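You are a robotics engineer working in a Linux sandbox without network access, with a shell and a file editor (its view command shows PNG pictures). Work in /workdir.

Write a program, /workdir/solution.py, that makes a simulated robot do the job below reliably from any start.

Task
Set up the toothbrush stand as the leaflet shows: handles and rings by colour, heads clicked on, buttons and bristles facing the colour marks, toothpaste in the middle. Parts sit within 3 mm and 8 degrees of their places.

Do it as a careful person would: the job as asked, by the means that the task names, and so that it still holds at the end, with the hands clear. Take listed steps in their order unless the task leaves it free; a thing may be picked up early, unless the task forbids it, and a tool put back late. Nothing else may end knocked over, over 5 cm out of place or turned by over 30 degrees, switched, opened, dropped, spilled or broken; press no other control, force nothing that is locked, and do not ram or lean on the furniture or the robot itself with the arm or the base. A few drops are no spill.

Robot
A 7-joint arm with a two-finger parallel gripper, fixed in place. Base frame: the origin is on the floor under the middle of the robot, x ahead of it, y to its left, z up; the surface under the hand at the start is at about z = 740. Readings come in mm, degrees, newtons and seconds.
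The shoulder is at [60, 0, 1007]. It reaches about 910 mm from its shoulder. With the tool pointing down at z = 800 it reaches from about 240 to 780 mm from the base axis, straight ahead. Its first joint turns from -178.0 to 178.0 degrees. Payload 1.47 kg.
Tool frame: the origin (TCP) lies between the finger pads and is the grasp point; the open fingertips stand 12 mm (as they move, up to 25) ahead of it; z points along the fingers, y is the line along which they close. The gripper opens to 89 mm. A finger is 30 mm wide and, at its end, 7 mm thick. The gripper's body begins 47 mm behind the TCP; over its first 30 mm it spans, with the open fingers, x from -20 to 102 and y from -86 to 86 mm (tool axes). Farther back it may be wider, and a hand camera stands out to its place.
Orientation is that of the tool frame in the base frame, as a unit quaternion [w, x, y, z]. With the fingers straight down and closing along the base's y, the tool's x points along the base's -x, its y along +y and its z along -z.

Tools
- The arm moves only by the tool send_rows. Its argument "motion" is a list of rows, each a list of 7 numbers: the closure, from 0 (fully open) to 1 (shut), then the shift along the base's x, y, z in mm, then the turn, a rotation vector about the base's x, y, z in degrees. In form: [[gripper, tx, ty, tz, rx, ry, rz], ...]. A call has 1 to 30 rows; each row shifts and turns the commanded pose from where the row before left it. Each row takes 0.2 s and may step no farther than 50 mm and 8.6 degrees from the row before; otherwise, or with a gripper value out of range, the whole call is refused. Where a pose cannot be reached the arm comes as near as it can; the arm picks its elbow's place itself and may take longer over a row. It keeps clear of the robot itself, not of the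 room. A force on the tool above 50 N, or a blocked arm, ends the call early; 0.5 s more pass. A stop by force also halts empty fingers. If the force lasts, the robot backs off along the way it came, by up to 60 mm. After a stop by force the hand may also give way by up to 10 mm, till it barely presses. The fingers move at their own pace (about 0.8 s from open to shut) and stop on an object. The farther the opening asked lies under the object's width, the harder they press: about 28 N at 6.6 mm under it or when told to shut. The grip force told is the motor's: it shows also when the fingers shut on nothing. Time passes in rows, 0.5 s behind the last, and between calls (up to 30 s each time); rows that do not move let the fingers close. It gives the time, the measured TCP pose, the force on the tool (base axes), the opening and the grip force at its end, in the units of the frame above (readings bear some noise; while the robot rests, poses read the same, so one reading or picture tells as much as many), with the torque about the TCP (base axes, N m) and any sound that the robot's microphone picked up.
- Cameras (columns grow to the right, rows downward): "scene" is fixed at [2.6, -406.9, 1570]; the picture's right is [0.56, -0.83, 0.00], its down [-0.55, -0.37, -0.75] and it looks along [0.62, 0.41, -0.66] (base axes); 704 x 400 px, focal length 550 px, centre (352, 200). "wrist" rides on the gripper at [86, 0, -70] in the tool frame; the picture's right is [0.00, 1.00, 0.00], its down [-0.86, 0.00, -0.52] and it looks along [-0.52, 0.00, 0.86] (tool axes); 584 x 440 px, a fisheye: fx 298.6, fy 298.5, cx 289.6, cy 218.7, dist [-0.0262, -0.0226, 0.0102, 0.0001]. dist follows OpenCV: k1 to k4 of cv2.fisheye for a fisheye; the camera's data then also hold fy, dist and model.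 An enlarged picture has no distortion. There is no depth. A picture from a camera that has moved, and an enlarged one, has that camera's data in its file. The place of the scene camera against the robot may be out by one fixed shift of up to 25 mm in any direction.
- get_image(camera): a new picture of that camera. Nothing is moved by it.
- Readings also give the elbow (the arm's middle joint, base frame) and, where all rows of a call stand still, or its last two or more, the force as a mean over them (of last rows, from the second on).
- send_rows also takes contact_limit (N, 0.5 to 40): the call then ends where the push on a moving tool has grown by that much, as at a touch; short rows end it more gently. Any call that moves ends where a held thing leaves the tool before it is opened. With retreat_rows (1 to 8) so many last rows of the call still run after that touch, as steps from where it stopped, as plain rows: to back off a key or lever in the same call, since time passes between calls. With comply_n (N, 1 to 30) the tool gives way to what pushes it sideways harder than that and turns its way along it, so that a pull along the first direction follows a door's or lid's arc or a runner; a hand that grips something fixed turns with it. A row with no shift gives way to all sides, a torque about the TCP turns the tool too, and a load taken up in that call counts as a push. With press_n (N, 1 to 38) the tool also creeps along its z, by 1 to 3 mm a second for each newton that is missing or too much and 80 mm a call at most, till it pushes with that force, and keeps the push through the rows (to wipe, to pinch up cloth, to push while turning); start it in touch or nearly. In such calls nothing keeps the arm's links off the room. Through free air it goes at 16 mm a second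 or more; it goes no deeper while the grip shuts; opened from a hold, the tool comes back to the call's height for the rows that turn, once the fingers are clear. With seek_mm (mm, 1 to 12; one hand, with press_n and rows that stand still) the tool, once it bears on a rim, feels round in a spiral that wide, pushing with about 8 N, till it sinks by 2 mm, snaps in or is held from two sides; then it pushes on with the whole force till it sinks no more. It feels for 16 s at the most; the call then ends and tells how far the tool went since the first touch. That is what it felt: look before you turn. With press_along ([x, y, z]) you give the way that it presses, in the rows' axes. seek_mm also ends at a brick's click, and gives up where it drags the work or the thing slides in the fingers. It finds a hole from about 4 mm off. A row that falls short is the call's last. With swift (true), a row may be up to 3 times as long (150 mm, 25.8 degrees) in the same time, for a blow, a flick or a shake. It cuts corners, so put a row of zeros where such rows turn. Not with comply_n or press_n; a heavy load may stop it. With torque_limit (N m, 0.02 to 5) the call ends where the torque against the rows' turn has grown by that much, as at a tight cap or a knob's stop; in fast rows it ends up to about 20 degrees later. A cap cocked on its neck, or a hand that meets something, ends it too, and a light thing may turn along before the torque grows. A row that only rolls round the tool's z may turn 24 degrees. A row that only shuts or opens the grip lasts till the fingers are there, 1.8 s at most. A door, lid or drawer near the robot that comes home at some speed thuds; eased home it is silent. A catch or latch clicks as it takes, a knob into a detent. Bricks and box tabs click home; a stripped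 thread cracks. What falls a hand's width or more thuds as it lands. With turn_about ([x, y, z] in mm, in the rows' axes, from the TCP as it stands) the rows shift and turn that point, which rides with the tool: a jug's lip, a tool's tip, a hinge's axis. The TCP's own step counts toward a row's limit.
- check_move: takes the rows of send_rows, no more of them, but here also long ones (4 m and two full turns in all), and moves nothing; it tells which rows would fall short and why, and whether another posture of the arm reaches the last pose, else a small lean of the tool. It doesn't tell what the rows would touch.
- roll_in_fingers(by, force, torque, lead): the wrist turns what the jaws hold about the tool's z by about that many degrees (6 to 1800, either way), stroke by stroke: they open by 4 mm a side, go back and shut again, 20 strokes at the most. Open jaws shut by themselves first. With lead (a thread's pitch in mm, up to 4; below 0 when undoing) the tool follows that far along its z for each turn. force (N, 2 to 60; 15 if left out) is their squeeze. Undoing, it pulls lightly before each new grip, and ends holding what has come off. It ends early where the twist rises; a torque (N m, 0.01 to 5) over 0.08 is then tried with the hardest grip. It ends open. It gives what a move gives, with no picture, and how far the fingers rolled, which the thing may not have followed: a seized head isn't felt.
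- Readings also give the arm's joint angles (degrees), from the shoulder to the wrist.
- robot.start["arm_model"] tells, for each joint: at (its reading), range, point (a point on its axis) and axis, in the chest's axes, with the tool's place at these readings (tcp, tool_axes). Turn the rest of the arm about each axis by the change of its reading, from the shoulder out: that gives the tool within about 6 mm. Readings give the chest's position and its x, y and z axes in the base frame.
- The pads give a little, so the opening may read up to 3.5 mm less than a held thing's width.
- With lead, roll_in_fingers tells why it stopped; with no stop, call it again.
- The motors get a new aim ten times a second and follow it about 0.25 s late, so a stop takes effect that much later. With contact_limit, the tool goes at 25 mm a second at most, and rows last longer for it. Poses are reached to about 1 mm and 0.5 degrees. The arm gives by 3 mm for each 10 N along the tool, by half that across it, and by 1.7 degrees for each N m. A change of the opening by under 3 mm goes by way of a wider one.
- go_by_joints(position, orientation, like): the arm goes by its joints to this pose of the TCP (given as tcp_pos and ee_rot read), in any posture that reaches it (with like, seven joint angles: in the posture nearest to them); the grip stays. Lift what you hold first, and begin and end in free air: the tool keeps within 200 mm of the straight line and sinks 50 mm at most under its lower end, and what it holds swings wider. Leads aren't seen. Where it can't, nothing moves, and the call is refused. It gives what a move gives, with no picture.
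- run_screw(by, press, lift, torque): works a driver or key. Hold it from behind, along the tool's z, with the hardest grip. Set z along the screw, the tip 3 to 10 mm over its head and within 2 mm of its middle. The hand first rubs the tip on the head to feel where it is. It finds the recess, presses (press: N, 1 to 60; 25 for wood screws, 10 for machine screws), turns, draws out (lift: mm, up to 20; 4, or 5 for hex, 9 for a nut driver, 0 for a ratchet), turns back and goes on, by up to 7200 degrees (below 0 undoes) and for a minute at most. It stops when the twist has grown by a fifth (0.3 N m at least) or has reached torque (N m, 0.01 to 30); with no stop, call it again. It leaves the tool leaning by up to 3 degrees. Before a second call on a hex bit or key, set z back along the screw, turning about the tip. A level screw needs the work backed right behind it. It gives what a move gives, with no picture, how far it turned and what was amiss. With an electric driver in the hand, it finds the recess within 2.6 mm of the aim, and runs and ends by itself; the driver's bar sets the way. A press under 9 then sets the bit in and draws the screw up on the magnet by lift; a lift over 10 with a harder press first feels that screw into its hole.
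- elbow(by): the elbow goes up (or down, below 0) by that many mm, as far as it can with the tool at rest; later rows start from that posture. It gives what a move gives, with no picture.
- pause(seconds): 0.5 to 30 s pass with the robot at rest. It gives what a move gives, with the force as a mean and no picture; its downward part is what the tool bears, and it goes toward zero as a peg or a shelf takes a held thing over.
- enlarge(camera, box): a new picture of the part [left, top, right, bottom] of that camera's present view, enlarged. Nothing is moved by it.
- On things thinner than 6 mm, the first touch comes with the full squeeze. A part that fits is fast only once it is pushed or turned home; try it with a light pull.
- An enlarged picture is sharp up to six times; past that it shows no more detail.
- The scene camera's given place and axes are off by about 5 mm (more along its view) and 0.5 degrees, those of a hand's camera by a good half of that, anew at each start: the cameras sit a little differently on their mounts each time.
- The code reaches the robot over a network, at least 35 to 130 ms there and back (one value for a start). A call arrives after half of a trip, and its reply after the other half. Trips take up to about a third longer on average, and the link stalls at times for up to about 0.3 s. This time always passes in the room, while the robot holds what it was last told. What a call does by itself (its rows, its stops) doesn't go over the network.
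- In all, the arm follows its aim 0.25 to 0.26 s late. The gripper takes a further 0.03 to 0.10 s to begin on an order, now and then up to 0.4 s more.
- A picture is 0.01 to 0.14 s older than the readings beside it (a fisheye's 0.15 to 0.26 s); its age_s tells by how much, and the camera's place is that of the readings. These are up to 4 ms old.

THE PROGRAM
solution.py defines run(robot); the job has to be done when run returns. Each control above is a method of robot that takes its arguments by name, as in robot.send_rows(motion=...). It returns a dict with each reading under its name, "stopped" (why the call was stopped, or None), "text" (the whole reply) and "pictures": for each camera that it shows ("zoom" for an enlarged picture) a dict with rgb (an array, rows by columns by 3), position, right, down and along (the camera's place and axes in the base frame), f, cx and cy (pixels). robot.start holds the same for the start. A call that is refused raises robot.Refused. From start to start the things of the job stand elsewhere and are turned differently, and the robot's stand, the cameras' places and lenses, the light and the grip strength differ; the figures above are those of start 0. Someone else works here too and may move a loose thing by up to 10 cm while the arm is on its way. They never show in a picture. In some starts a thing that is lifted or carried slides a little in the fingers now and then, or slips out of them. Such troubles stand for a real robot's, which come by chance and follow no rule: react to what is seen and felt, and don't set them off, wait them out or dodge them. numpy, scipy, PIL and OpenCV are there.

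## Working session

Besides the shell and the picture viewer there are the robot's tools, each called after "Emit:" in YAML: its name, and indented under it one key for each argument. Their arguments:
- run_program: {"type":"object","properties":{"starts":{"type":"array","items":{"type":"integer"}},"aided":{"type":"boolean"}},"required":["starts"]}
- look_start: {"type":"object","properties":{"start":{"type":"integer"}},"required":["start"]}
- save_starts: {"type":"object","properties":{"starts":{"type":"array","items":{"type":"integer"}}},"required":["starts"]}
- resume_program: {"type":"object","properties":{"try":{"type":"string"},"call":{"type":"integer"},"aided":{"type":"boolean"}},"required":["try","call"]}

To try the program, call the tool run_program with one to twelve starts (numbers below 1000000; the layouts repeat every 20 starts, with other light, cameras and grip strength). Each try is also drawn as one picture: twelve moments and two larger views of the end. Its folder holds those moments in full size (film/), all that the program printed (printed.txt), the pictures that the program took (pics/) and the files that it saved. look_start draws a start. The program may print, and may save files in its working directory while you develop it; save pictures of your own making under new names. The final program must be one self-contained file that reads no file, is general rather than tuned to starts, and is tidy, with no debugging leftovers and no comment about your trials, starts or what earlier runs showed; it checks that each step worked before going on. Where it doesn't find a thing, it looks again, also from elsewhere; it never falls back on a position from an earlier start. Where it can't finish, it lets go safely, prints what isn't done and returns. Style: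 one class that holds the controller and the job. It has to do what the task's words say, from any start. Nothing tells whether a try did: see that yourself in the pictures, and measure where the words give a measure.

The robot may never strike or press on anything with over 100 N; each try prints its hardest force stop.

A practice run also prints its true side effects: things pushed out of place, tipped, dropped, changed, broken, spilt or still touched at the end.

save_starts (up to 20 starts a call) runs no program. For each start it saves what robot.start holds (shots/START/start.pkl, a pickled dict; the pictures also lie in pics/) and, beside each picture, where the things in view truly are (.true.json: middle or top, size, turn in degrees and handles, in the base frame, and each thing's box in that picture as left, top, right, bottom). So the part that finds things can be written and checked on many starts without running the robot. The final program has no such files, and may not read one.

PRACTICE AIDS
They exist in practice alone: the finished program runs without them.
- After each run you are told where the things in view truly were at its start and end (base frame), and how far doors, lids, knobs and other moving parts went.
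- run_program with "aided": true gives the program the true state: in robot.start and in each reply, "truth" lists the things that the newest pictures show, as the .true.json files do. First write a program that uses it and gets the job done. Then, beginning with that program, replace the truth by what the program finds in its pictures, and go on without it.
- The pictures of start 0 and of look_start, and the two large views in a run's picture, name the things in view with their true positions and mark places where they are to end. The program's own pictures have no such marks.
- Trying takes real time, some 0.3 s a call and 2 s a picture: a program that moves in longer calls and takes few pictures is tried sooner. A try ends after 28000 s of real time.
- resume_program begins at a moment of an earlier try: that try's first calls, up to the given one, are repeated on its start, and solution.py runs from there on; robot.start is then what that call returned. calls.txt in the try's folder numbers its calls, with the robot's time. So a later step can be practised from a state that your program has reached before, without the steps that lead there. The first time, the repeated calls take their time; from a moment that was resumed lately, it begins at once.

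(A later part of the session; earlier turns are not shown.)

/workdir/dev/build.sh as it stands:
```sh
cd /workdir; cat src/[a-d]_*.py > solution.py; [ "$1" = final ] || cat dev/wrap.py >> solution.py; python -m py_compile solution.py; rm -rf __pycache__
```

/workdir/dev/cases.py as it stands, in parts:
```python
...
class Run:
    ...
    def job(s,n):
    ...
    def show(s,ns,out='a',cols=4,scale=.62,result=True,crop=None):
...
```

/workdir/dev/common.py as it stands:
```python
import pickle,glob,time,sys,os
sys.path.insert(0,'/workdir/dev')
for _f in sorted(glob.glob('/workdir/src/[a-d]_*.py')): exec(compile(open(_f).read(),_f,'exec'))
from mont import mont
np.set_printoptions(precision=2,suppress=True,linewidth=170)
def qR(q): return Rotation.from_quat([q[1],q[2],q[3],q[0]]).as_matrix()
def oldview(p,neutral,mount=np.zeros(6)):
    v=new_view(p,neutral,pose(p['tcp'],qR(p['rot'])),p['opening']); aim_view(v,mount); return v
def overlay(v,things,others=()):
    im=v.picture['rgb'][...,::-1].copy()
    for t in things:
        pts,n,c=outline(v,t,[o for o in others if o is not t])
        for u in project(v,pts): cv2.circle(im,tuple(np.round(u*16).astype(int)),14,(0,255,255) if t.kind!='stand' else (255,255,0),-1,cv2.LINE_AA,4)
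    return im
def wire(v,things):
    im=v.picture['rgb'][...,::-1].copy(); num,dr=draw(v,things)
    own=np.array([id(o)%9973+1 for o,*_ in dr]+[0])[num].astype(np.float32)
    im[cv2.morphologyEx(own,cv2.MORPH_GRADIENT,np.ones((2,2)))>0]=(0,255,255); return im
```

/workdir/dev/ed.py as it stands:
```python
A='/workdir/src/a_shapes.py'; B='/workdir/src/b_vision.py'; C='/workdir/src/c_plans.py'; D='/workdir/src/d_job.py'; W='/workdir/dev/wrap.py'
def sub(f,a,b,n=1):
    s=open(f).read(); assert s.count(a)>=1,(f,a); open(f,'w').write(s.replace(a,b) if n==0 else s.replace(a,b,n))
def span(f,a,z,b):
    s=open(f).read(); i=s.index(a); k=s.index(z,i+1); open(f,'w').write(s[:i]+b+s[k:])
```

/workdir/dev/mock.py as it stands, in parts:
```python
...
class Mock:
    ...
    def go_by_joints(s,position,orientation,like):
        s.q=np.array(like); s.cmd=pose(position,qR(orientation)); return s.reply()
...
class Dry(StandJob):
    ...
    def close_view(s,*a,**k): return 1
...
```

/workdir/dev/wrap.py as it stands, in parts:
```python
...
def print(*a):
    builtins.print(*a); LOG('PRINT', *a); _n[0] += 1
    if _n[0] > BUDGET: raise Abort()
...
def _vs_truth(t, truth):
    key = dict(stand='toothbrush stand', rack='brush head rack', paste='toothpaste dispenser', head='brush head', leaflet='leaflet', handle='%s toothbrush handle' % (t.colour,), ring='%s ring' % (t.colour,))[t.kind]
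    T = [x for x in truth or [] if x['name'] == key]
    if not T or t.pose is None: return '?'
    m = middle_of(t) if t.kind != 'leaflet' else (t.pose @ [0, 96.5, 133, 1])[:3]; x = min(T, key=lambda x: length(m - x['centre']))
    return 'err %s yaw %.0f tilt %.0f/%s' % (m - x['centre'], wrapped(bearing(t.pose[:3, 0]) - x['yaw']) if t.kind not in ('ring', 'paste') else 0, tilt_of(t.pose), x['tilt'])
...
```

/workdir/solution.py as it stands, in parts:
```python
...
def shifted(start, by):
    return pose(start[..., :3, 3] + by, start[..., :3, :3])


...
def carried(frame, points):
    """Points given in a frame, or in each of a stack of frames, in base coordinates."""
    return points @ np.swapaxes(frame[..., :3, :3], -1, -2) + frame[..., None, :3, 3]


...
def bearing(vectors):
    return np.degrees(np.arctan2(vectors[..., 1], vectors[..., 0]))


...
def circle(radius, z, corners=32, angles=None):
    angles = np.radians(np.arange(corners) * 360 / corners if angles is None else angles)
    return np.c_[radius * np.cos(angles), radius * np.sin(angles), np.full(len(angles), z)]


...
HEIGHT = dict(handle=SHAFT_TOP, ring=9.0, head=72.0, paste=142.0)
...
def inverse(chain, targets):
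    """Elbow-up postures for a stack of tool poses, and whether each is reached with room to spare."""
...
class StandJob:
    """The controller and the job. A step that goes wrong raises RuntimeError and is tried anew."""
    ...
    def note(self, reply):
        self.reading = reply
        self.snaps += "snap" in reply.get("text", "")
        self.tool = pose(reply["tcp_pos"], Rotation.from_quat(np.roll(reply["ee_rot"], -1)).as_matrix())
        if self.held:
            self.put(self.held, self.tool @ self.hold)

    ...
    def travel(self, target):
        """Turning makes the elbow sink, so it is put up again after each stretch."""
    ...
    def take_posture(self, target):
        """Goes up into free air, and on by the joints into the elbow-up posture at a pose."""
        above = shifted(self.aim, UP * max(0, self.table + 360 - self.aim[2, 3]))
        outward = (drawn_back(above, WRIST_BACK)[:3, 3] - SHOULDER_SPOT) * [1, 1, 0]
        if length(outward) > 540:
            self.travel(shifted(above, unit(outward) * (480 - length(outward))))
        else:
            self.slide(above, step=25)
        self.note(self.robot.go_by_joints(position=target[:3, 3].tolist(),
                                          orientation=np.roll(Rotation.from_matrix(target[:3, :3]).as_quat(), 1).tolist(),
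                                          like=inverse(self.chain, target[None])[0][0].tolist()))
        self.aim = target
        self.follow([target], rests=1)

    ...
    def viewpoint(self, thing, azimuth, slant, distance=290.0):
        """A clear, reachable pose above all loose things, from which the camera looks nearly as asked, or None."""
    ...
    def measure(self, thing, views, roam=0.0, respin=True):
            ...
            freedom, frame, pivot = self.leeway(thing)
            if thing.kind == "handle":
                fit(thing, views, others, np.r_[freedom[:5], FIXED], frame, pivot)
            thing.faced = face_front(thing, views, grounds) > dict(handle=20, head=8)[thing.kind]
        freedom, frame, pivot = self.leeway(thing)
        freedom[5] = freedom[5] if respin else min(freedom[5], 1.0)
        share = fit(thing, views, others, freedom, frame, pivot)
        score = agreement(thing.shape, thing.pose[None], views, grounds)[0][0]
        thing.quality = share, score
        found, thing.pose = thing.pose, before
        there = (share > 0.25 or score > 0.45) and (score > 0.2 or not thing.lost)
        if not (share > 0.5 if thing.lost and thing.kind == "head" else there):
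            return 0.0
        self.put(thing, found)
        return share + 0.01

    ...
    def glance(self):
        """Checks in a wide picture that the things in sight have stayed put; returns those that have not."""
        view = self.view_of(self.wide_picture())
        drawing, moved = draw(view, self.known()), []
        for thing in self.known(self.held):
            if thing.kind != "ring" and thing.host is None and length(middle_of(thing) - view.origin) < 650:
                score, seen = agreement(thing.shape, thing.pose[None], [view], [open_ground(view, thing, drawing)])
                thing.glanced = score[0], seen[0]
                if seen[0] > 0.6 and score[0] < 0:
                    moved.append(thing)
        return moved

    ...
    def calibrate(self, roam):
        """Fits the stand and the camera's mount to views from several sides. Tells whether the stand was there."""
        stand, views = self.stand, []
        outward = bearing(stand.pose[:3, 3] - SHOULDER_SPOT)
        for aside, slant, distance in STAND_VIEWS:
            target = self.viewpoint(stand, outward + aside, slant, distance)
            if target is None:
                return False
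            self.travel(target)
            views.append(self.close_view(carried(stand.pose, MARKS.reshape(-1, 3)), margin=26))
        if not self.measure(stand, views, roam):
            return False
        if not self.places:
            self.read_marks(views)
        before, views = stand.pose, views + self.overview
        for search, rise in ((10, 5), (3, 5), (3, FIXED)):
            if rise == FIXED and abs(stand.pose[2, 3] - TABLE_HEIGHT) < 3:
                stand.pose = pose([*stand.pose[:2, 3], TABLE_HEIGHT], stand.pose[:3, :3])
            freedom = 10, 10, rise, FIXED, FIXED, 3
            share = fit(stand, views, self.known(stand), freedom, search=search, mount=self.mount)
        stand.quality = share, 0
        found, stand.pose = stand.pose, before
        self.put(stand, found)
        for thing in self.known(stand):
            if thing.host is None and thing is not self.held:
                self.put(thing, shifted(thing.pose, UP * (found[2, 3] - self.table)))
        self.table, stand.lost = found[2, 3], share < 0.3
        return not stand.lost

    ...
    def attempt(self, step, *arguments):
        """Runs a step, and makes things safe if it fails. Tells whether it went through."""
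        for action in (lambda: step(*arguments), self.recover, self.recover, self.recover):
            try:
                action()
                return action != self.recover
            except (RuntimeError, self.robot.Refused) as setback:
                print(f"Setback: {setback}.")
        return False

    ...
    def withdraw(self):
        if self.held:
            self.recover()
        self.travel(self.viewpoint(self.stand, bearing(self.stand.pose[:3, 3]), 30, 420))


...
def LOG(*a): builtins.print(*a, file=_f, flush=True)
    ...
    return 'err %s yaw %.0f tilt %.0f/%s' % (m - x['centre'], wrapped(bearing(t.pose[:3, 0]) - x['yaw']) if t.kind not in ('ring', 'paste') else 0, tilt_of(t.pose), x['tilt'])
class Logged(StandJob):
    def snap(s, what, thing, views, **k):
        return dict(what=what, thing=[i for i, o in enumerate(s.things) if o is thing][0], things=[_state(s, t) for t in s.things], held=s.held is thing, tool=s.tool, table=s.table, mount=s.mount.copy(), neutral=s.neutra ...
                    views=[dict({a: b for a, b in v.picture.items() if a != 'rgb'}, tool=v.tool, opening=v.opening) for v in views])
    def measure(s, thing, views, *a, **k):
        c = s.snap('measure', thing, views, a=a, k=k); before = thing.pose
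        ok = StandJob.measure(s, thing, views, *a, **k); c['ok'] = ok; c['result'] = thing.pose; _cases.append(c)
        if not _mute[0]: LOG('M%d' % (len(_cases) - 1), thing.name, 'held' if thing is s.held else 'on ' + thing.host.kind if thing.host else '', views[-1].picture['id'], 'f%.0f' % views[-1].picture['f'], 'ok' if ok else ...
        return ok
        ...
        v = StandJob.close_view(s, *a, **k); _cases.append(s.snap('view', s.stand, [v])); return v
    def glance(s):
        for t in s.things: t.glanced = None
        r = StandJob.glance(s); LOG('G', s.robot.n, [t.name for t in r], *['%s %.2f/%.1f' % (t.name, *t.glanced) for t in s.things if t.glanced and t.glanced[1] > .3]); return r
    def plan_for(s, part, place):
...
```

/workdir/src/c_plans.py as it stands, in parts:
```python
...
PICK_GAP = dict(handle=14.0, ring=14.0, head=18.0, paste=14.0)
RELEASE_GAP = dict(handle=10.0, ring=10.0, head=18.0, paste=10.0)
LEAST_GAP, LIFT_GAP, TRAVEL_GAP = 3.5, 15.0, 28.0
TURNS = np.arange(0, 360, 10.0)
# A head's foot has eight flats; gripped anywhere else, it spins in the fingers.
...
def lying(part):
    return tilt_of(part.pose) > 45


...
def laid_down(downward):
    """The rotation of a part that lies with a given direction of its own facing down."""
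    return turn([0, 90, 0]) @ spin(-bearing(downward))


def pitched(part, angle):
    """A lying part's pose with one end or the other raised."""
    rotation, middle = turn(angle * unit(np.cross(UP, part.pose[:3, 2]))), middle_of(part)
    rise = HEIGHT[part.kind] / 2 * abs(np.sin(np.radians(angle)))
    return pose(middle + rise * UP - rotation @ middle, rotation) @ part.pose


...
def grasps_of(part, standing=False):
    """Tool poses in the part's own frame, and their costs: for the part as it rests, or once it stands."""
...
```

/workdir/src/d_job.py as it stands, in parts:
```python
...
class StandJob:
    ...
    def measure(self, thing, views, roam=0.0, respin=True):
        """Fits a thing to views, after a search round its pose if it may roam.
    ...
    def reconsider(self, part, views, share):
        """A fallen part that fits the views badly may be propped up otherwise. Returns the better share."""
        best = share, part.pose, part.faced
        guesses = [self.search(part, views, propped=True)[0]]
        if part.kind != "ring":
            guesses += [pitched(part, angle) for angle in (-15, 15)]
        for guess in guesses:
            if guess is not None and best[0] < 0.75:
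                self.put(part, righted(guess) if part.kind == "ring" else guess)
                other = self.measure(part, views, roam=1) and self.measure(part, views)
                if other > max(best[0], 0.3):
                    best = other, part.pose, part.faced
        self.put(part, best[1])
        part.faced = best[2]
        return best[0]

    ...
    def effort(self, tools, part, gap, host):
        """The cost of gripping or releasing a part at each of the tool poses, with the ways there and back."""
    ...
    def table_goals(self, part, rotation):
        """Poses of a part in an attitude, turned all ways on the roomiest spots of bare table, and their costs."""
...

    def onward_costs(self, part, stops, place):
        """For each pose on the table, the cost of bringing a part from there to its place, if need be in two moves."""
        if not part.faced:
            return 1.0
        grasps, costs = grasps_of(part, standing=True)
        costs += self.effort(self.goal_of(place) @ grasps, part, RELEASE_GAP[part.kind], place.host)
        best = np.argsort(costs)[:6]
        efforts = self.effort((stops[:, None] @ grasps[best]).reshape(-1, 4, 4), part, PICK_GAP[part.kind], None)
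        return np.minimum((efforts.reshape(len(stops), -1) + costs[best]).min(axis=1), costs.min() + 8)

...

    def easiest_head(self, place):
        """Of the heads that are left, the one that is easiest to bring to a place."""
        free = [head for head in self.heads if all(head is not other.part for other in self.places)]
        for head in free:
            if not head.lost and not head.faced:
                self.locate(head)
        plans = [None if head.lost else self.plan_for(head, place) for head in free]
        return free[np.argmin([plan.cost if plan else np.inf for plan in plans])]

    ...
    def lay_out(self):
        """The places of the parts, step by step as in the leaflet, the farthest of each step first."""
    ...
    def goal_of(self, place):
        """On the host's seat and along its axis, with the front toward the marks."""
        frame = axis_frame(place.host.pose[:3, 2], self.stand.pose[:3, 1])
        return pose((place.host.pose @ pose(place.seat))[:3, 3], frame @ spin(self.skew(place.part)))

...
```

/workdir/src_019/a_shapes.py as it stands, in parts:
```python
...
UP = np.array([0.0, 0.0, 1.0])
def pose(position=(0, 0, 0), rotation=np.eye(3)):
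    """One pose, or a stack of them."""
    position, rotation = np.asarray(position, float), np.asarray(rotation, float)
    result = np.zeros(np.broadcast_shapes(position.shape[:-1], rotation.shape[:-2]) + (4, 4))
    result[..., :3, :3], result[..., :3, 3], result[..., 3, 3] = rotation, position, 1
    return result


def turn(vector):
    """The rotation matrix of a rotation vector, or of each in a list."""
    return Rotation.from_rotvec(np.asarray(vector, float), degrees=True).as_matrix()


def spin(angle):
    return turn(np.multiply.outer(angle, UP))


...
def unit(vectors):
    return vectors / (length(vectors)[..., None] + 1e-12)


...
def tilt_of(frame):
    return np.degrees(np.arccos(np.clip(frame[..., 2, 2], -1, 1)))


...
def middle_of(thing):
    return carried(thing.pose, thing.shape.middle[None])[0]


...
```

```bash
cd /workdir; cat > /tmp/e4.py <<'E'
exec(open('/workdir/dev/ed.py').read())
span(D,'    def onward_costs(','    def easiest_head','''    def onward_costs(self, part, stops, grasps, costs):
        """For each pose on the table, the cost of going on from there with one of the best grasps, or by a detour."""
        best = np.argsort(costs)[:6]
        efforts = self.effort((stops[:, None] @ grasps[best]).reshape(-1, 4, 4), part, PICK_GAP[part.kind], None)
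        return np.minimum((efforts.reshape(len(stops), -1) + costs[best]).min(axis=1), costs.min() + 8)

    def plan_to_stand(self, part, place):
        """Stands a part on the table, turned so that it is easy to bring to its place from there."""
        stops, costs = self.table_goals(part, np.eye(3))
        grasps, grasp_costs = grasps_of(part, standing=True)
        grasp_costs += self.effort(self.goal_of(place) @ grasps, part, RELEASE_GAP[part.kind], place.host)
        costs += self.onward_costs(part, stops, grasps, grasp_costs) if part.faced else 1
        return self.plan(part, stops, costs + DETOUR * (1 + part.stops), None)

    def plan_to_shift(self, part):
        """Lays a lying part down where it is easy to stand up."""
        stops, costs = (each[::3] for each in self.table_goals(part, laid_down(-part.pose[2, :3])))
        grasps, grasp_costs = grasps_of(part)
        costs += self.onward_costs(part, stops, grasps, grasp_costs + np.maximum(0, 120 - tilt_of(grasps)) / 5)
        plans = (self.plan(part, stops, costs + 3 * DETOUR, None, slant) for slant in (0, 30, -30, 60, -60))
        return next(filter(None, plans), None)

    def plan_for(self, part, place):
        """Straight to its place if that is easy enough; else onto the table, standing or at least nearer."""
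        goal = self.goal_of(place)
        if part.kind in ("ring", "paste"):
            plan = self.plan(part, goal @ pose(rotation=spin(TURNS)), 0 * TURNS, place.host)
        else:
            plan = None if lying(part) else self.plan(part, goal[None], 0, place.host)
        if not plan or plan.cost > DETOUR * (1 + part.stops) + 2.5:
            other = self.plan_to_stand(part, place)
            plan = other if other and (not plan or other.cost < plan.cost) else plan
        return self.plan_to_shift(part) if not plan and lying(part) else plan

''')
sub(C,'TURNS = np.arange','''# What it costs to set a part down on the table and take it up anew.
DETOUR = 4.0
TURNS = np.arange''')
E
python /tmp/e4.py; sh dev/build.sh; cat > /tmp/s3.py <<'E'
exec(open('/workdir/dev/cases.py').read())
r=Run('020_start42'); r.show([316,351,353,356,359,308],cols=3)
wood_round=lambda spots,*a: np.ones(len(spots))
r=Run('020_start40')
for n in (263,272,281,290):
    j,t,V,c=r.job(n); t.pose=c['result']; t.faced=True; j.lay_out(); pl=[p for p in j.places if p.kind=='head' and p.colour=='red'][0]
    for k in range(4):
        p=j.plan_for(t,pl); print(n,t.name,t.pose[:3,3],p and (p.host and p.host.name,p.slant,'%.1f'%p.cost,180-tilt_of(p.grasp),p.goal[:3,3],tilt_of(p.goal)))
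        if p.host: break
        t.pose=p.goal; t.stops+=1
E
export OMP_NUM_THREADS=1 OPENBLAS_NUM_THREADS=1; timeout 500 python /tmp/s3.py
```

```text
263 head [574.29  42.64 747.76] (None, 0, '15.0', np.float64(105.0), array([556.17,  10.66, 747.2 ]), np.float64(89.99999999999999))
263 head [556.17  10.66 747.2 ] (None, 0.0, '12.6', np.float64(59.999999999999986), array([540.,   0., 740.]), np.float64(0.0))
263 head [540.   0. 740.] ('red handle', 0.0, '1.5', np.float64(20.0), array([553.72, 247.65, 911.44]), np.float64(0.18858411653980856))
272 head [574.62  41.74 747.82] (None, 0, '15.0', np.float64(105.0), array([556.17,  10.66, 747.2 ]), np.float64(89.99999999999999))
272 head [556.17  10.66 747.2 ] (None, 0.0, '12.6', np.float64(59.999999999999986), array([540.,   0., 740.]), np.float64(0.0))
272 head [540.   0. 740.] ('red handle', 0.0, '1.5', np.float64(20.0), array([553.72, 247.65, 911.44]), np.float64(0.18858411653980856))
281 head [573.79  41.5  747.68] (None, 0, '15.0', np.float64(105.0), array([556.17,  10.66, 747.2 ]), np.float64(89.99999999999999))
281 head [556.17  10.66 747.2 ] (None, 0.0, '12.6', np.float64(59.999999999999986), array([540.,   0., 740.]), np.float64(0.0))
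281 head [540.   0. 740.] ('red handle', 0.0, '1.5', np.float64(20.0), array([553.72, 247.65, 911.44]), np.float64(0.18858411653980856))
290 head [573.77  41.17 747.71] (None, 0, '15.0', np.float64(105.0), array([556.17,  10.66, 747.2 ]), np.float64(89.99999999999999))
290 head [556.17  10.66 747.2 ] (None, 0.0, '12.6', np.float64(59.999999999999986), array([540.,   0., 740.]), np.float64(0.0))
290 head [540.   0. 740.] ('red handle', 0.0, '1.5', np.float64(20.0), array([553.72, 247.65, 911.44]), np.float64(0.18858411653980856))
```

View /workdir/view/a.png

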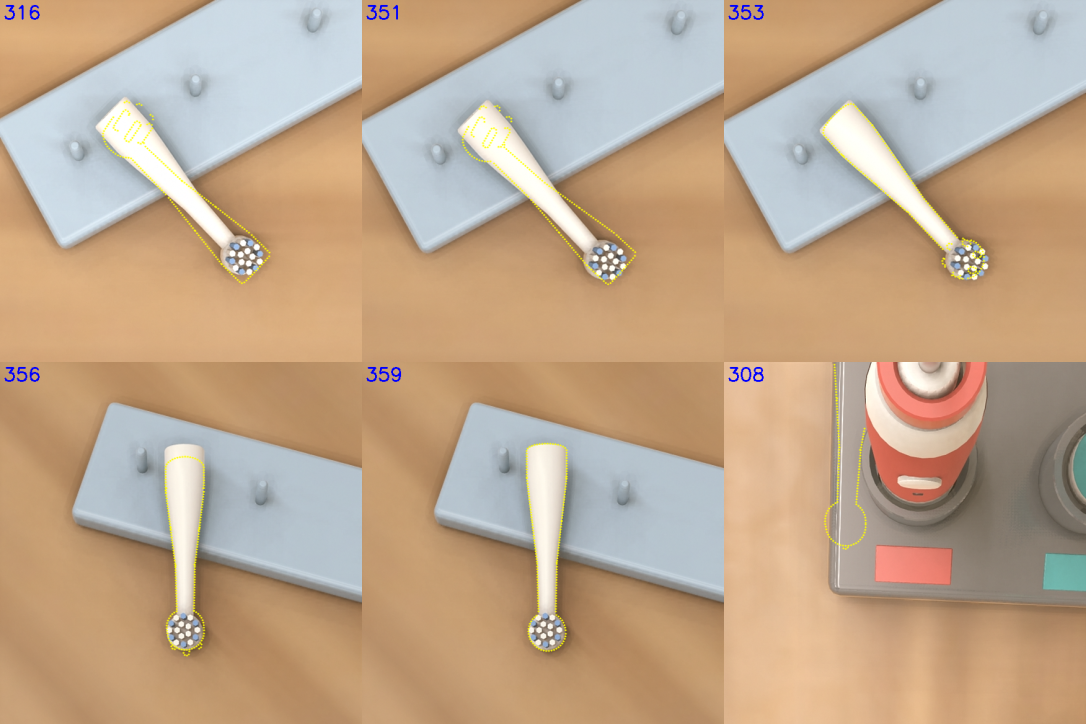

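```bash
cd /workdir; cat > /tmp/e5.py <<'E'
exec(open('/workdir/dev/ed.py').read())
sub(D,'''            guesses += [pitched(part, angle) for angle in (-15, 15)]''','''            guesses += [pitched(part, angle, swing) for swing in (180, 0) for angle in (0, 15, -15) if angle or swing]''')
sub(C,'''def pitched(part, angle):
    """A lying part's pose with one end or the other raised."""
    rotation, middle = turn(angle * unit(np.cross(UP, part.pose[:3, 2]))), middle_of(part)''','''def pitched(part, angle, swing):
    """A lying part's pose with one end or the other raised, and swung round about its middle."""
    rotation, middle = spin(swing) @ turn(angle * unit(np.cross(UP, part.pose[:3, 2]))), middle_of(part)''')
E
python /tmp/e5.py; sh dev/build.sh; cat > /tmp/s3.py <<'E'
exec(open('/workdir/dev/cases.py').read())
r=Run('020_start42')
for n in (316,351,356,306,322,328):
  for seed in range(2):
    j,t,V,c=r.job(n); j.random=np.random.default_rng(seed); t0=time.time(); s=j.measure(t,V,1.5); s2=j.reconsider(t,V,s)
    print(n,'%.2f %.2f'%(s,s2),_vs_truth(t,c['views'][-1]['truth']),'%.0fs'%(time.time()-t0))
E
export OMP_NUM_THREADS=1 OPENBLAS_NUM_THREADS=1; timeout 500 python /tmp/s3.py; grep -v '^   \.' runs/020_start58/log.txt | grep 'PLAN\|PRINT\|DROP\|FIT\|^H\|END' | cut -c1-200 | head -24; grep END runs/020*/log.txt
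```

```text
316 0.00 0.84 err [ 0.94  0.04 -9.48] yaw 179 tilt 91/108 5s
316 0.00 0.82 err [ 1.04 -0.07 -9.46] yaw 179 tilt 91/108 5s
351 0.00 0.81 err [-2.2  -0.27  4.46] yaw 179 tilt 86/108 4s
351 0.00 0.80 err [ 1.37 -0.02 -9.47] yaw 179 tilt 91/108 4s
356 0.00 0.89 err [-1.29 -0.35  0.9 ] yaw 1 tilt 108/108 6s
356 0.00 0.89 err [-1.29 -0.35  0.91] yaw 1 tilt 108/108 6s
306 0.00 0.00 err [ -65.63  -25.05 -169.81] yaw -123 tilt 96/0 7s
306 0.00 0.00 err [ -65.63  -25.05 -169.81] yaw -123 tilt 96/0 9s
322 0.00 0.66 err [-7.67  1.71 27.69] yaw -179 tilt 65/108 8s
322 0.61 0.91 err [-1.49 -0.08  1.18] yaw 0 tilt 106/108 4s
328 0.00 0.00 err [  13.85  -80.21 -200.48] yaw 10 tilt 88/0 5s
328 0.00 0.00 err [  13.85  -80.21 -200.48] yaw 10 tilt 88/0 5s
PLAN orange handle to stand lean 30 slant 0 cost 1.9 [763.7  75.5 762. ]
H26 orange handle ['0.60', '0.59', '0.55', '0.49', '0.44'] was err [ 0.3 -1.   0.8] yaw -0 tilt 0/1 now err [-0.2 -0.2 -0.3] yaw -1 tilt 1/1
H32 orange handle ['0.59', '0.59', '0.56', '0.52', '0.43'] was err [-0.3 -0.5 -0.2] yaw -1 tilt 0/0 now err [-0.5 -0.7 -0.3] yaw -1 tilt 0/0
FIT orange handle [1.3 0.  0.3 1. ]
PLAN red handle to stand lean 18 slant 0 cost 1.3 [ 743.5 -178.5  762. ]
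DROP at row 4 of 14
PRINT Setback: the red handle slipped out of the fingers.
PLAN red handle to table lean 105 slant 0 cost 12.0 [422.5 244.7 753.5]
H58 red handle ['0.91'] was err [-1.5  0.1  0.5] yaw -3 tilt 90/90 now err [-1.4 -0.5 -0.9] yaw -4 tilt 90/90
PLAN red handle to table lean 60 slant 0 cost 10.5 [453.2 275.3 740. ]
H66 red handle ['0.86'] was err [ 1.2 -1.8  1.6] yaw 3 tilt 0/1 now err [-0.1 -1.   0.2] yaw 4 tilt 1/1
PLAN red handle to stand lean 18 slant 0 cost 0.5 [ 743.7 -178.4  762. ]
H72 red handle ['0.60'] was err [-0.1  0.6  0.4] yaw 0 tilt 0/0 now err [-0.3  0.2  0.6] yaw 0 tilt 0/0
H74 red handle ['0.59'] was err [0.8 0.7 0.6] yaw 1 tilt 0/0 now err [0.6 0.2 0.6] yaw 0 tilt 0/0
FIT red handle [1.2 0.  0.3 1.8]
PLAN purple handle to table lean 18 slant 0 cost 5.2 [495.  202.9 740. ]
H82 purple handle ['0.63'] was err [-0.1 -1.6 -0.8] yaw 0 tilt 0/0 now err [-0.9 -1.4 -0.7] yaw -0 tilt 0/0
PLAN purple handle to stand lean 18 slant 0 cost 0.7 [759.   14.1 762. ]
DROP at row 1 of 8
PRINT Setback: the purple handle slipped out of the fingers.
PLAN purple handle to stand lean 18 slant 0 cost 0.8 [759.   14.3 762. ]
H104 purple handle ['0.59'] was err [ 0.9 -0.7 -0.7] yaw 0 tilt 0/0 now err [-0.1  0.  -0.1] yaw 0 tilt 0/0
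H106 purple handle ['0.59'] was err [-0.   0.2  0.3] yaw 0 tilt 0/0 now err [-0.1  0.1  0. ] yaw 0 tilt 0/0
FIT purple handle [0.4 0.  0.3 1.1]
runs/020_start40/log.txt:END real 2533 cpu 351 calls 1092 pics 253 clock 1866
runs/020_start41/log.txt:END real 1765 cpu 209 calls 743 pics 153 clock 1211
runs/020_start42/log.txt:END real 2089 cpu 316 calls 763 pics 213 clock 1403
runs/020_start58/log.txt:END real 1979 cpu 291 calls 805 pics 195 clock 1407
runs/020_start59/log.txt:END real 1555 cpu 201 calls 647 pics 134 clock 1036
runs/020_start74/log.txt:END real 2025 cpu 266 calls 849 pics 197 clock 1465
```

```bash
cd /workdir; cat > /tmp/e6.py <<'E'
exec(open('/workdir/dev/ed.py').read())
sub(D,'''        thing.quality = share, score
''','')
sub(D,'''        stand.quality = share, 0
''','')
sub(D,'''                thing.glanced = score[0], seen[0]
''','')
sub(W,'class Logged(StandJob):','''_fit, _agree, _last = fit, agreement, {}
def fit(thing, *a, **k): r = _fit(thing, *a, **k); thing.quality = (r, 0); return r
def agreement(shape, *a): r = _agree(shape, *a); _last['a'] = r; return r
class Logged(StandJob):''')
sub(W,"'q %.2f %.2f' % thing.quality","'q %.2f %.2f' % (thing.quality[0], _last['a'][0][0])")
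span(W,'    def glance(s):','    def plan_for','''    def glance(s):
        r = StandJob.glance(s); LOG('G', s.robot.n, [t.name for t in r]); return r
''')
sub(D,'''        self.travel(self.viewpoint(self.stand, bearing(self.stand.pose[:3, 3]), 30, 420))''','''        target = self.viewpoint(self.stand, bearing(self.stand.pose[:3, 3]), 30, 420)
        if target is not None:
            self.travel(target)''')
sub(D,'except (RuntimeError, self.robot.Refused)','except (RuntimeError, ValueError, self.robot.Refused)')
E
python /tmp/e6.py; sh dev/build.sh final; awk 'length>120{print FILENAME":"FNR": "$0}' src/*.py; python -m pyflakes solution.py 2>&1 | head; python - <<'E'
import re,ast
s=open('/workdir/solution.py').read(); t=ast.parse(s)
names=[n.name for n in ast.walk(t) if isinstance(n,(ast.FunctionDef,ast.ClassDef))]+[x.id for n in t.body if isinstance(n,ast.Assign) for tg in n.targets for x in ast.walk(tg) if isinstance(x,ast.Name)]
print([n for n in names if len(re.findall(r'\b'+n+r'\b',s))<2])
for f in ast.walk(t):
    if isinstance(f,ast.FunctionDef):
        st={x.id for x in ast.walk(f) if isinstance(x,ast.Name) and isinstance(x.ctx,ast.Store)}|{a.arg for a in f.args.args}
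        ld={x.id for x in ast.walk(f) if isinstance(x,ast.Name) and isinstance(x.ctx,ast.Load)}
        u=st-ld-{'_','self'}
        if u: print(f.name,u)
E
wc solution.py
```

```text
src/d_job.py:181:                                           orientation=np.roll(Rotation.from_matrix(target[:3, :3]).as_quat(), 1).tolist(),
src/d_job.py:339:         standing = pose(UP * self.table)[None].repeat(2000, axis=0), [4.5 + thing.shape.reach / 14] * 2 + [0, 0, 0, 10, 0]
src/d_job.py:600:         goals = pose(spots[:, None] + UP * rise - rotations[:, :, 2] * HEIGHT[part.kind] / 2, rotations).reshape(-1, 4, 4)
src/d_job.py:699:         view = self.close_view(np.r_[carried(part.pose, part.shape.corners), carried(goal, circle(14, -15, 8))], margin=8)
src/d_job.py:870:         ends = shifted(self.aim, 50 * np.array([back, unit(back + inward), UP, unit(UP + inward), unit(back * [1, 1, 0])]))
python3.13: No module named pyflakes
['run', '__init__']
back_off {'joints'}
 1808 11916 98605 solution.py
```

```bash
cd /workdir; cat > /tmp/e7.py <<'E'
exec(open('/workdir/dev/ed.py').read())
sub(D,'''        self.note(self.robot.go_by_joints(position=target[:3, 3].tolist(),
                                          orientation=np.roll(Rotation.from_matrix(target[:3, :3]).as_quat(), 1).tolist(),
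''','''        orientation = np.roll(Rotation.from_matrix(target[:3, :3]).as_quat(), 1)
        self.note(self.robot.go_by_joints(position=target[:3, 3].tolist(), orientation=orientation.tolist(),
''')
sub(D,'''        standing = pose(UP * self.table)[None].repeat(2000, axis=0), [4.5 + thing.shape.reach / 14] * 2 + [0, 0, 0, 10, 0]
''','''        stray = 4.5 + thing.shape.reach / 14
        standing = pose(UP * self.table)[None].repeat(2000, axis=0), [stray, stray, 0, 0, 0, 10, 0]
''')
sub(D,'''        goals = pose(spots[:, None] + UP * rise - rotations[:, :, 2] * HEIGHT[part.kind] / 2, rotations).reshape(-1, 4, 4)
''','''        feet = spots[:, None] + UP * rise - rotations[:, :, 2] * HEIGHT[part.kind] / 2
        goals = pose(feet, rotations).reshape(-1, 4, 4)
''')
sub(D,'''        view = self.close_view(np.r_[carried(part.pose, part.shape.corners), carried(goal, circle(14, -15, 8))], margin=8)
''','''        points = np.r_[carried(part.pose, part.shape.corners), carried(goal, circle(14, -15, 8))]
        view = self.close_view(points, margin=8)
''')
sub(D,'''        ends = shifted(self.aim, 50 * np.array([back, unit(back + inward), UP, unit(UP + inward), unit(back * [1, 1, 0])]))
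        joints, reached = inverse(self.chain, ends)
''','''        ends = shifted(self.aim, 50 * unit(np.array([back, back + inward, UP, UP + inward, back * [1, 1, 0]])))
        _, reached = inverse(self.chain, ends)
''')
E
python /tmp/e7.py; sh dev/build.sh final; awk 'length>120{print FILENAME":"FNR": "$0}' src/*.py; export OMP_NUM_THREADS=1 OPENBLAS_NUM_THREADS=1; (timeout 300 python dev/mock.py 3 & timeout 300 python dev/mock.py 5; wait) | cut -c1-300; tail -5 solution.py
```

```text
The stand is set up.
5 70s miss [] calls 293 rows 1748 elb 28 drift [17 17 20] gap [12 12] h18:0.2 h18:1.1 h18:0.2 h18:0.6 r15:1.3 r15:1.9 r15:1.1 r15:1.5 H20:1.9 H20:1.9 H30:1.3 H20:0.7 p30:2.4
The stand is set up.
3 96s miss ['leaflet'] calls 275 rows 1795 elb 22 drift [17 18 18] gap [12 15] h30:2.1 h18:0.8 h18:0.2 h18:0.4 r35:2.3 r25:1.5 r15:1.0 r15:1.2 H30:3.1(49) H20:1.3(55) H20:1.0 H20:1.0 p45:1.4
            self.travel(target)


def run(robot):
    StandJob(robot).work()
```

Emit:
run_program:
  starts: [103,105,106,107,108,109]
  aided: false

```text
start 103: the program ran to its end; ended at 945 s after 531 calls; force stops 0; side effects: none; picture: runs/021_start103/film.png
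truly, at the start (base frame, mm): toothbrush stand middle [744.0, 28.0, 766.0], turned -153.0 degrees; toothpaste dispenser middle [731.0, -140.0, 811.0], turned -158.0 degrees; red toothbrush handle middle [578.0, 261.0, 824.0], turned -64.0 degrees; red ring middle [477.0, -346.0, 744.0], turned -149.0 degrees; teal toothbrush handle middle [500.0, 143.0, 824.0], turned -101.0 degrees; teal ring middle [621.0, -201.0, 744.0], turned -100.0 degrees; purple toothbrush handle middle [579.0, 187.0, 824.0], turned -133.0 degrees; purple ring middle [551.0, -219.0, 744.0], turned 61.0 degrees; orange toothbrush handle middle [701.0, 222.0, 824.0], turned -85.0 degrees; orange ring middle [526.0, -163.0, 744.0], turned -52.0 degrees; brush head middle [653.0, -261.0, 786.0], turned -107.0 degrees; brush head middle [639.0, -305.0, 786.0], turned -107.0 degrees; brush head middle [625.0, -349.0, 786.0], turned -107.0 degrees; brush head middle [612.0, -393.0, 786.0], turned -107.0 degrees
truly, at the end (base frame, mm): toothbrush stand middle [744.0, 28.0, 766.0], turned -153.0 degrees; toothpaste dispenser middle [745.0, 27.0, 833.0], turned 110.0 degrees; red toothbrush handle middle [859.0, 87.0, 846.0], turned -153.0 degrees; red ring middle [859.0, 87.0, 906.0], turned -152.0 degrees; teal toothbrush handle middle [804.0, 59.0, 846.0], turned -153.0 degrees; teal ring middle [804.0, 59.0, 906.0], turned -39.0 degrees; purple toothbrush handle middle [686.0, -2.0, 846.0], turned -153.0 degrees; purple ring middle [687.0, -2.0, 906.0], turned 62.0 degrees; orange toothbrush handle middle [631.0, -31.0, 846.0], turned -153.0 degrees; orange ring middle [631.0, -31.0, 906.0], turned -54.0 degrees; brush head middle [630.0, -30.0, 947.0], turned -153.0 degrees; brush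 head middle [685.0, 0.0, 947.0], turned -153.0 degrees; brush head middle [803.0, 60.0, 947.0], turned -153.0 degrees; brush head middle [858.0, 88.0, 947.0], turned -152.0 degrees
The stand is set up.

start 105: the program ran to its end; ended at 973 s after 547 calls; force stops 0; side effects: none; picture: runs/021_start105/film.png
truly, at the start (base frame, mm): toothbrush stand middle [742.0, 113.0, 766.0], turned -77.0 degrees; toothpaste dispenser middle [530.0, -127.0, 811.0], turned -123.0 degrees; red toothbrush handle middle [580.0, 403.0, 824.0], turned -47.0 degrees; red ring middle [509.0, -248.0, 744.0], turned 8.0 degrees; teal toothbrush handle middle [478.0, 260.0, 824.0], turned -99.0 degrees; teal ring middle [480.0, 29.0, 744.0], turned 12.0 degrees; purple toothbrush handle middle [597.0, 346.0, 824.0], turned -114.0 degrees; purple ring middle [447.0, -110.0, 744.0], turned 58.0 degrees; orange toothbrush handle middle [664.0, 327.0, 824.0], turned -106.0 degrees; orange ring middle [552.0, 67.0, 744.0], turned -83.0 degrees; brush head middle [773.0, -147.0, 786.0], turned -115.0 degrees; brush head middle [753.0, -189.0, 786.0], turned -115.0 degrees; brush head middle [734.0, -230.0, 786.0], turned -115.0 degrees; brush head middle [714.0, -272.0, 786.0], turned -115.0 degrees
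truly, at the end (base frame, mm): toothbrush stand middle [742.0, 113.0, 766.0], turned -77.0 degrees; toothpaste dispenser middle [742.0, 114.0, 833.0], turned -143.0 degrees; red toothbrush handle middle [713.0, 237.0, 846.0], turned -77.0 degrees; red ring middle [713.0, 238.0, 906.0], turned 8.0 degrees; teal toothbrush handle middle [727.0, 178.0, 846.0], turned -77.0 degrees; teal ring middle [727.0, 178.0, 906.0], turned -23.0 degrees; purple toothbrush handle middle [758.0, 49.0, 846.0], turned -80.0 degrees; purple ring middle [758.0, 49.0, 906.0], turned 35.0 degrees; orange toothbrush handle middle [772.0, -11.0, 846.0], turned -76.0 degrees; orange ring middle [772.0, -11.0, 906.0], turned -52.0 degrees; brush head middle [771.0, -12.0, 947.0], turned -75.0 degrees; brush head middle [757.0, 49.0, 947.0], turned -74.0 degrees; brush head middle [725.0, 177.0, 947.0], turned -74.0 degrees; brush head middle [711.0, 237.0, 947.0], turned -77.0 degrees
The stand is set up.

start 106: the program ran to its end; ended at 1403 s after 806 calls; force stops 0; side effects: none; picture: runs/021_start106/film.png
truly, at the start (base frame, mm): toothbrush stand middle [717.0, 96.0, 766.0], turned -121.0 degrees; toothpaste dispenser middle [574.0, -164.0, 811.0], turned 1.0 degrees; red toothbrush handle middle [604.0, 422.0, 824.0], turned -109.0 degrees; red ring middle [592.0, -276.0, 744.0], turned 6.0 degrees; teal toothbrush handle middle [532.0, 367.0, 824.0], turned -70.0 degrees; teal ring middle [512.0, -59.0, 744.0], turned 31.0 degrees; purple toothbrush handle middle [615.0, 352.0, 824.0], turned -84.0 degrees; purple ring middle [473.0, -111.0, 744.0], turned 144.0 degrees; orange toothbrush handle middle [718.0, 378.0, 824.0], turned -42.0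 degrees; orange ring middle [566.0, -105.0, 744.0], turned 106.0 degrees; brush head middle [685.0, -107.0, 786.0], turned -94.0 degrees; brush head middle [682.0, -153.0, 786.0], turned -94.0 degrees; brush head middle [679.0, -199.0, 786.0], turned -94.0 degrees; brush head middle [676.0, -245.0, 786.0], turned -94.0 degrees; brush head rack middle [682.0, -176.0, 751.0], turned -94.0 degrees
truly, at the end (base frame, mm): toothbrush stand middle [717.0, 96.0, 766.0], turned -121.0 degrees; toothpaste dispenser middle [717.0, 95.0, 833.0], turned 33.0 degrees; red toothbrush handle middle [783.0, 205.0, 846.0], turned -118.0 degrees; red ring middle [782.0, 205.0, 906.0], turned 12.0 degrees; teal toothbrush handle middle [751.0, 152.0, 846.0], turned -120.0 degrees; teal ring middle [751.0, 152.0, 906.0], turned -1.0 degrees; purple toothbrush handle middle [683.0, 40.0, 846.0], turned -122.0 degrees; purple ring middle [683.0, 40.0, 906.0], turned 137.0 degrees; orange toothbrush handle middle [652.0, -14.0, 846.0], turned -120.0 degrees; orange ring middle [651.0, -14.0, 906.0], turned 110.0 degrees; brush head middle [650.0, -13.0, 947.0], turned -121.0 degrees; brush head middle [682.0, 41.0, 947.0], turned -121.0 degrees; brush head middle [749.0, 153.0, 947.0], turned -120.0 degrees; brush head middle [781.0, 206.0, 947.0], turned -121.0 degrees
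Setback: the teal handle slipped out of the fingers.
Setback: the teal handle slipped out of the fingers.
The stand is set up.

start 107: the program ran to its end; ended at 1053 s after 566 calls; force stops 0; side effects: none; picture: runs/021_start107/film.png
truly, at the start (base frame, mm): toothbrush stand middle [679.0, 72.0, 766.0], turned 177.0 degrees; toothpaste dispenser middle [804.0, -104.0, 811.0], turned 71.0 degrees; red toothbrush handle middle [546.0, 350.0, 824.0], turned -56.0 degrees; red ring middle [544.0, -299.0, 744.0], turned 15.0 degrees; teal toothbrush handle middle [566.0, 276.0, 824.0], turned -82.0 degrees; teal ring middle [566.0, -155.0, 744.0], turned -157.0 degrees; purple toothbrush handle middle [604.0, 336.0, 824.0], turned -107.0 degrees; purple ring middle [595.0, -215.0, 744.0], turned 111.0 degrees; orange toothbrush handle middle [767.0, 224.0, 824.0], turned -56.0 degrees; orange ring middle [523.0, -58.0, 744.0], turned -173.0 degrees; brush head middle [659.0, -92.0, 786.0], turned -72.0 degrees; brush head middle [673.0, -136.0, 786.0], turned -72.0 degrees; brush head middle [687.0, -179.0, 786.0], turned -72.0 degrees; brush head middle [702.0, -223.0, 786.0], turned -72.0 degrees
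truly, at the end (base frame, mm): toothbrush stand middle [679.0, 72.0, 766.0], turned 177.0 degrees; toothpaste dispenser middle [680.0, 72.0, 833.0], turned 126.0 degrees; red toothbrush handle middle [808.0, 65.0, 846.0], turned 176.0 degrees; red ring middle [807.0, 66.0, 906.0], turned 8.0 degrees; teal toothbrush handle middle [746.0, 69.0, 846.0], turned 176.0 degrees; teal ring middle [746.0, 68.0, 906.0], turned -158.0 degrees; purple toothbrush handle middle [613.0, 77.0, 846.0], turned 177.0 degrees; purple ring middle [612.0, 76.0, 906.0], turned 114.0 degrees; orange toothbrush handle middle [551.0, 80.0, 846.0], turned 176.0 degrees; orange ring middle [551.0, 80.0, 906.0], turned -175.0 degrees; brush head middle [808.0, 67.0, 947.0], turned 177.0 degrees; brush head middle [551.0, 81.0, 947.0], turned 176.0 degrees; brush head middle [613.0, 78.0, 947.0], turned 176.0 degrees; brush head middle [746.0, 70.0, 947.0], turned 176.0 degrees; brush head rack middle [683.0, -157.0, 751.0], turned -72.0 degrees
The stand is set up.

start 108: the program ran to its end; ended at 995 s after 563 calls; force stops 0; side effects: none; picture: runs/021_start108/film.png
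truly, at the start (base frame, mm): toothbrush stand middle [693.0, 56.0, 766.0], turned -40.0 degrees; toothpaste dispenser middle [724.0, -131.0, 811.0], turned 35.0 degrees; red toothbrush handle middle [640.0, 287.0, 824.0], turned -101.0 degrees; red ring middle [391.0, -227.0, 744.0], turned -46.0 degrees; teal toothbrush handle middle [483.0, 185.0, 824.0], turned -127.0 degrees; teal ring middle [670.0, -141.0, 744.0], turned -102.0 degrees; purple toothbrush handle middle [606.0, 238.0, 824.0], turned -111.0 degrees; purple ring middle [505.0, -238.0, 744.0], turned 15.0 degrees; orange toothbrush handle middle [775.0, 263.0, 824.0], turned -105.0 degrees; orange ring middle [603.0, -139.0, 744.0], turned 97.0 degrees; brush head middle [651.0, -249.0, 786.0], turned -97.0 degrees; brush head middle [645.0, -295.0, 786.0], turned -97.0 degrees; brush head middle [639.0, -340.0, 786.0], turned -97.0 degrees; brush head middle [633.0, -386.0, 786.0], turned -97.0 degrees
truly, at the end (base frame, mm): toothbrush stand middle [693.0, 56.0, 766.0], turned -40.0 degrees; toothpaste dispenser middle [694.0, 57.0, 833.0], turned 51.0 degrees; red toothbrush handle middle [596.0, 139.0, 846.0], turned -40.0 degrees; red ring middle [595.0, 139.0, 906.0], turned -48.0 degrees; teal toothbrush handle middle [643.0, 98.0, 846.0], turned -41.0 degrees; teal ring middle [642.0, 98.0, 906.0], turned -99.0 degrees; purple toothbrush handle middle [743.0, 13.0, 846.0], turned -42.0 degrees; purple ring middle [744.0, 13.0, 906.0], turned 14.0 degrees; orange toothbrush handle middle [791.0, -27.0, 846.0], turned -40.0 degrees; orange ring middle [791.0, -27.0, 906.0], turned 83.0 degrees; brush head middle [790.0, -28.0, 947.0], turned -40.0 degrees; brush head middle [742.0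, 12.0, 947.0], turned -39.0 degrees; brush head middle [594.0, 138.0, 947.0], turned -41.0 degrees; brush head middle [642.0, 97.0, 947.0], turned -40.0 degrees
Setback: the head can't be made out between the fingers.
The stand is set up.

start 109: the program ran to its end; ended at 1224 s after 650 calls; force stops 0; side effects: none; picture: runs/021_start109/film.png
truly, at the start (base frame, mm): toothbrush stand middle [698.0, -33.0, 766.0], turned 110.0 degrees; toothpaste dispenser middle [746.0, -475.0, 811.0], turned 143.0 degrees; red toothbrush handle middle [728.0, 176.0, 824.0], turned -79.0 degrees; red ring middle [501.0, -393.0, 744.0], turned -97.0 degrees; teal toothbrush handle middle [469.0, 142.0, 824.0], turned -105.0 degrees; teal ring middle [555.0, -202.0, 744.0], turned -44.0 degrees; purple toothbrush handle middle [600.0, 278.0, 824.0], turned -123.0 degrees; purple ring middle [512.0, -246.0, 744.0], turned 102.0 degrees; orange toothbrush handle middle [657.0, 172.0, 824.0], turned -43.0 degrees; orange ring middle [538.0, -98.0, 744.0], turned -159.0 degrees; brush head middle [674.0, -290.0, 786.0], turned -91.0 degrees; brush head middle [674.0, -336.0, 786.0], turned -91.0 degrees; brush head middle [673.0, -382.0, 786.0], turned -91.0 degrees; brush head middle [672.0, -428.0, 786.0], turned -91.0 degrees
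truly, at the end (base frame, mm): toothbrush stand middle [699.0, -33.0, 766.0], turned 110.0 degrees; toothpaste dispenser middle [699.0, -33.0, 833.0], turned 171.0 degrees; red toothbrush handle middle [743.0, -153.0, 846.0], turned 110.0 degrees; red ring middle [744.0, -154.0, 906.0], turned -97.0 degrees; teal toothbrush handle middle [721.0, -95.0, 846.0], turned 110.0 degrees; teal ring middle [721.0, -95.0, 906.0], turned -43.0 degrees; purple toothbrush handle middle [676.0, 29.0, 846.0], turned 111.0 degrees; purple ring middle [676.0, 29.0, 906.0], turned 99.0 degrees; orange toothbrush handle middle [655.0, 87.0, 846.0], turned 110.0 degrees; orange ring middle [655.0, 87.0, 906.0], turned -159.0 degrees; brush head middle [745.0, -153.0, 947.0], turned 110.0 degrees; brush head middle [722.0, -95.0, 947.0], turned 111.0 degrees; brush head middle [677.0, 29.0, 947.0], turned 111.0 degrees; brush head middle [656.0, 88.0, 947.0], turned 110.0 degrees
The stand is set up.
```

```bash
cd /workdir; cp solution.py dev/solution_021.py; ls runs/021_start108 runs/021_start108/film; ls runs/021_start108/pics | wc -l; head -c 600 runs/021_start108/calls.txt; echo; grep -n -i 'pause\|left the' runs/021_start106/calls.txt | cut -c1-250 | head; sed -n 300,330p runs/021_start108/calls.txt | cut -c1-200
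```

```text
runs/021_start108:
calls.txt
film
film.png
pics
printed.txt
solution.py

runs/021_start108/film:
00_0s.png
01_57s.png
02_106s.png
03_134s.png
04_168s.png
05_240s.png
06_301s.png
07_418s.png
08_522s.png
09_658s.png
10_903s.png
11_995s.png
256
1 2.1 s send_rows
2 5.7 s go_by_joints
3 6.7 s send_rows
4 6.7 s get_image
5 6.8 s enlarge
6 6.9 s enlarge
7 10.0 s send_rows
8 10.1 s enlarge
9 10.2 s enlarge
10 13.3 s send_rows
11 14.2 s elbow
12 14.3 s enlarge
13 14.4 s enlarge
14 16.7 s send_rows
15 17.8 s elbow
16 17.9 s enlarge
17 18.0 s enlarge
18 20.7 s send_rows
19 20.8 s enlarge
20 20.9 s enlarge
21 23.6 s send_rows
22 24.6 s elbow
23 24.6 s enlarge
24 24.7 s enlarge
25 56.7 s send_rows
26 59.0 s send_rows
27 59.1 s enlarge
28 61.7 s send_rows
29 63.9 s send_rows
30 67.0 s send_rows
31 67.1 s enlarge
32 70.1 s send_rows
33 70.2 s en
104:104 195.8 s pause
167:167 313.4 s pause
300 522.9 s elbow
301 523.0 s enlarge
302 523.5 s get_image
303 526.8 s send_rows
304 529.4 s send_rows
305 530.3 s elbow
306 530.4 s enlarge
307 531.5 s send_rows
308 533.8 s send_rows
309 535.0 s send_rows
310 536.1 s send_rows
311 538.9 s send_rows
312 539.8 s elbow
313 543.0 s send_rows
314 543.0 s enlarge
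315 545.2 s send_rows
316 546.2 s send_rows
317 547.2 s send_rows
318 547.2 s enlarge
319 548.9 s send_rows
320 553.2 s send_rows
321 554.1 s send_rows
322 556.1 s send_rows
323 557.9 s send_rows
324 559.9 s send_rows
325 560.8 s elbow
326 560.8 s enlarge
327 565.5 s send_rows
328 566.4 s elbow
329 566.5 s enlarge
330 569.2 s send_rows
```

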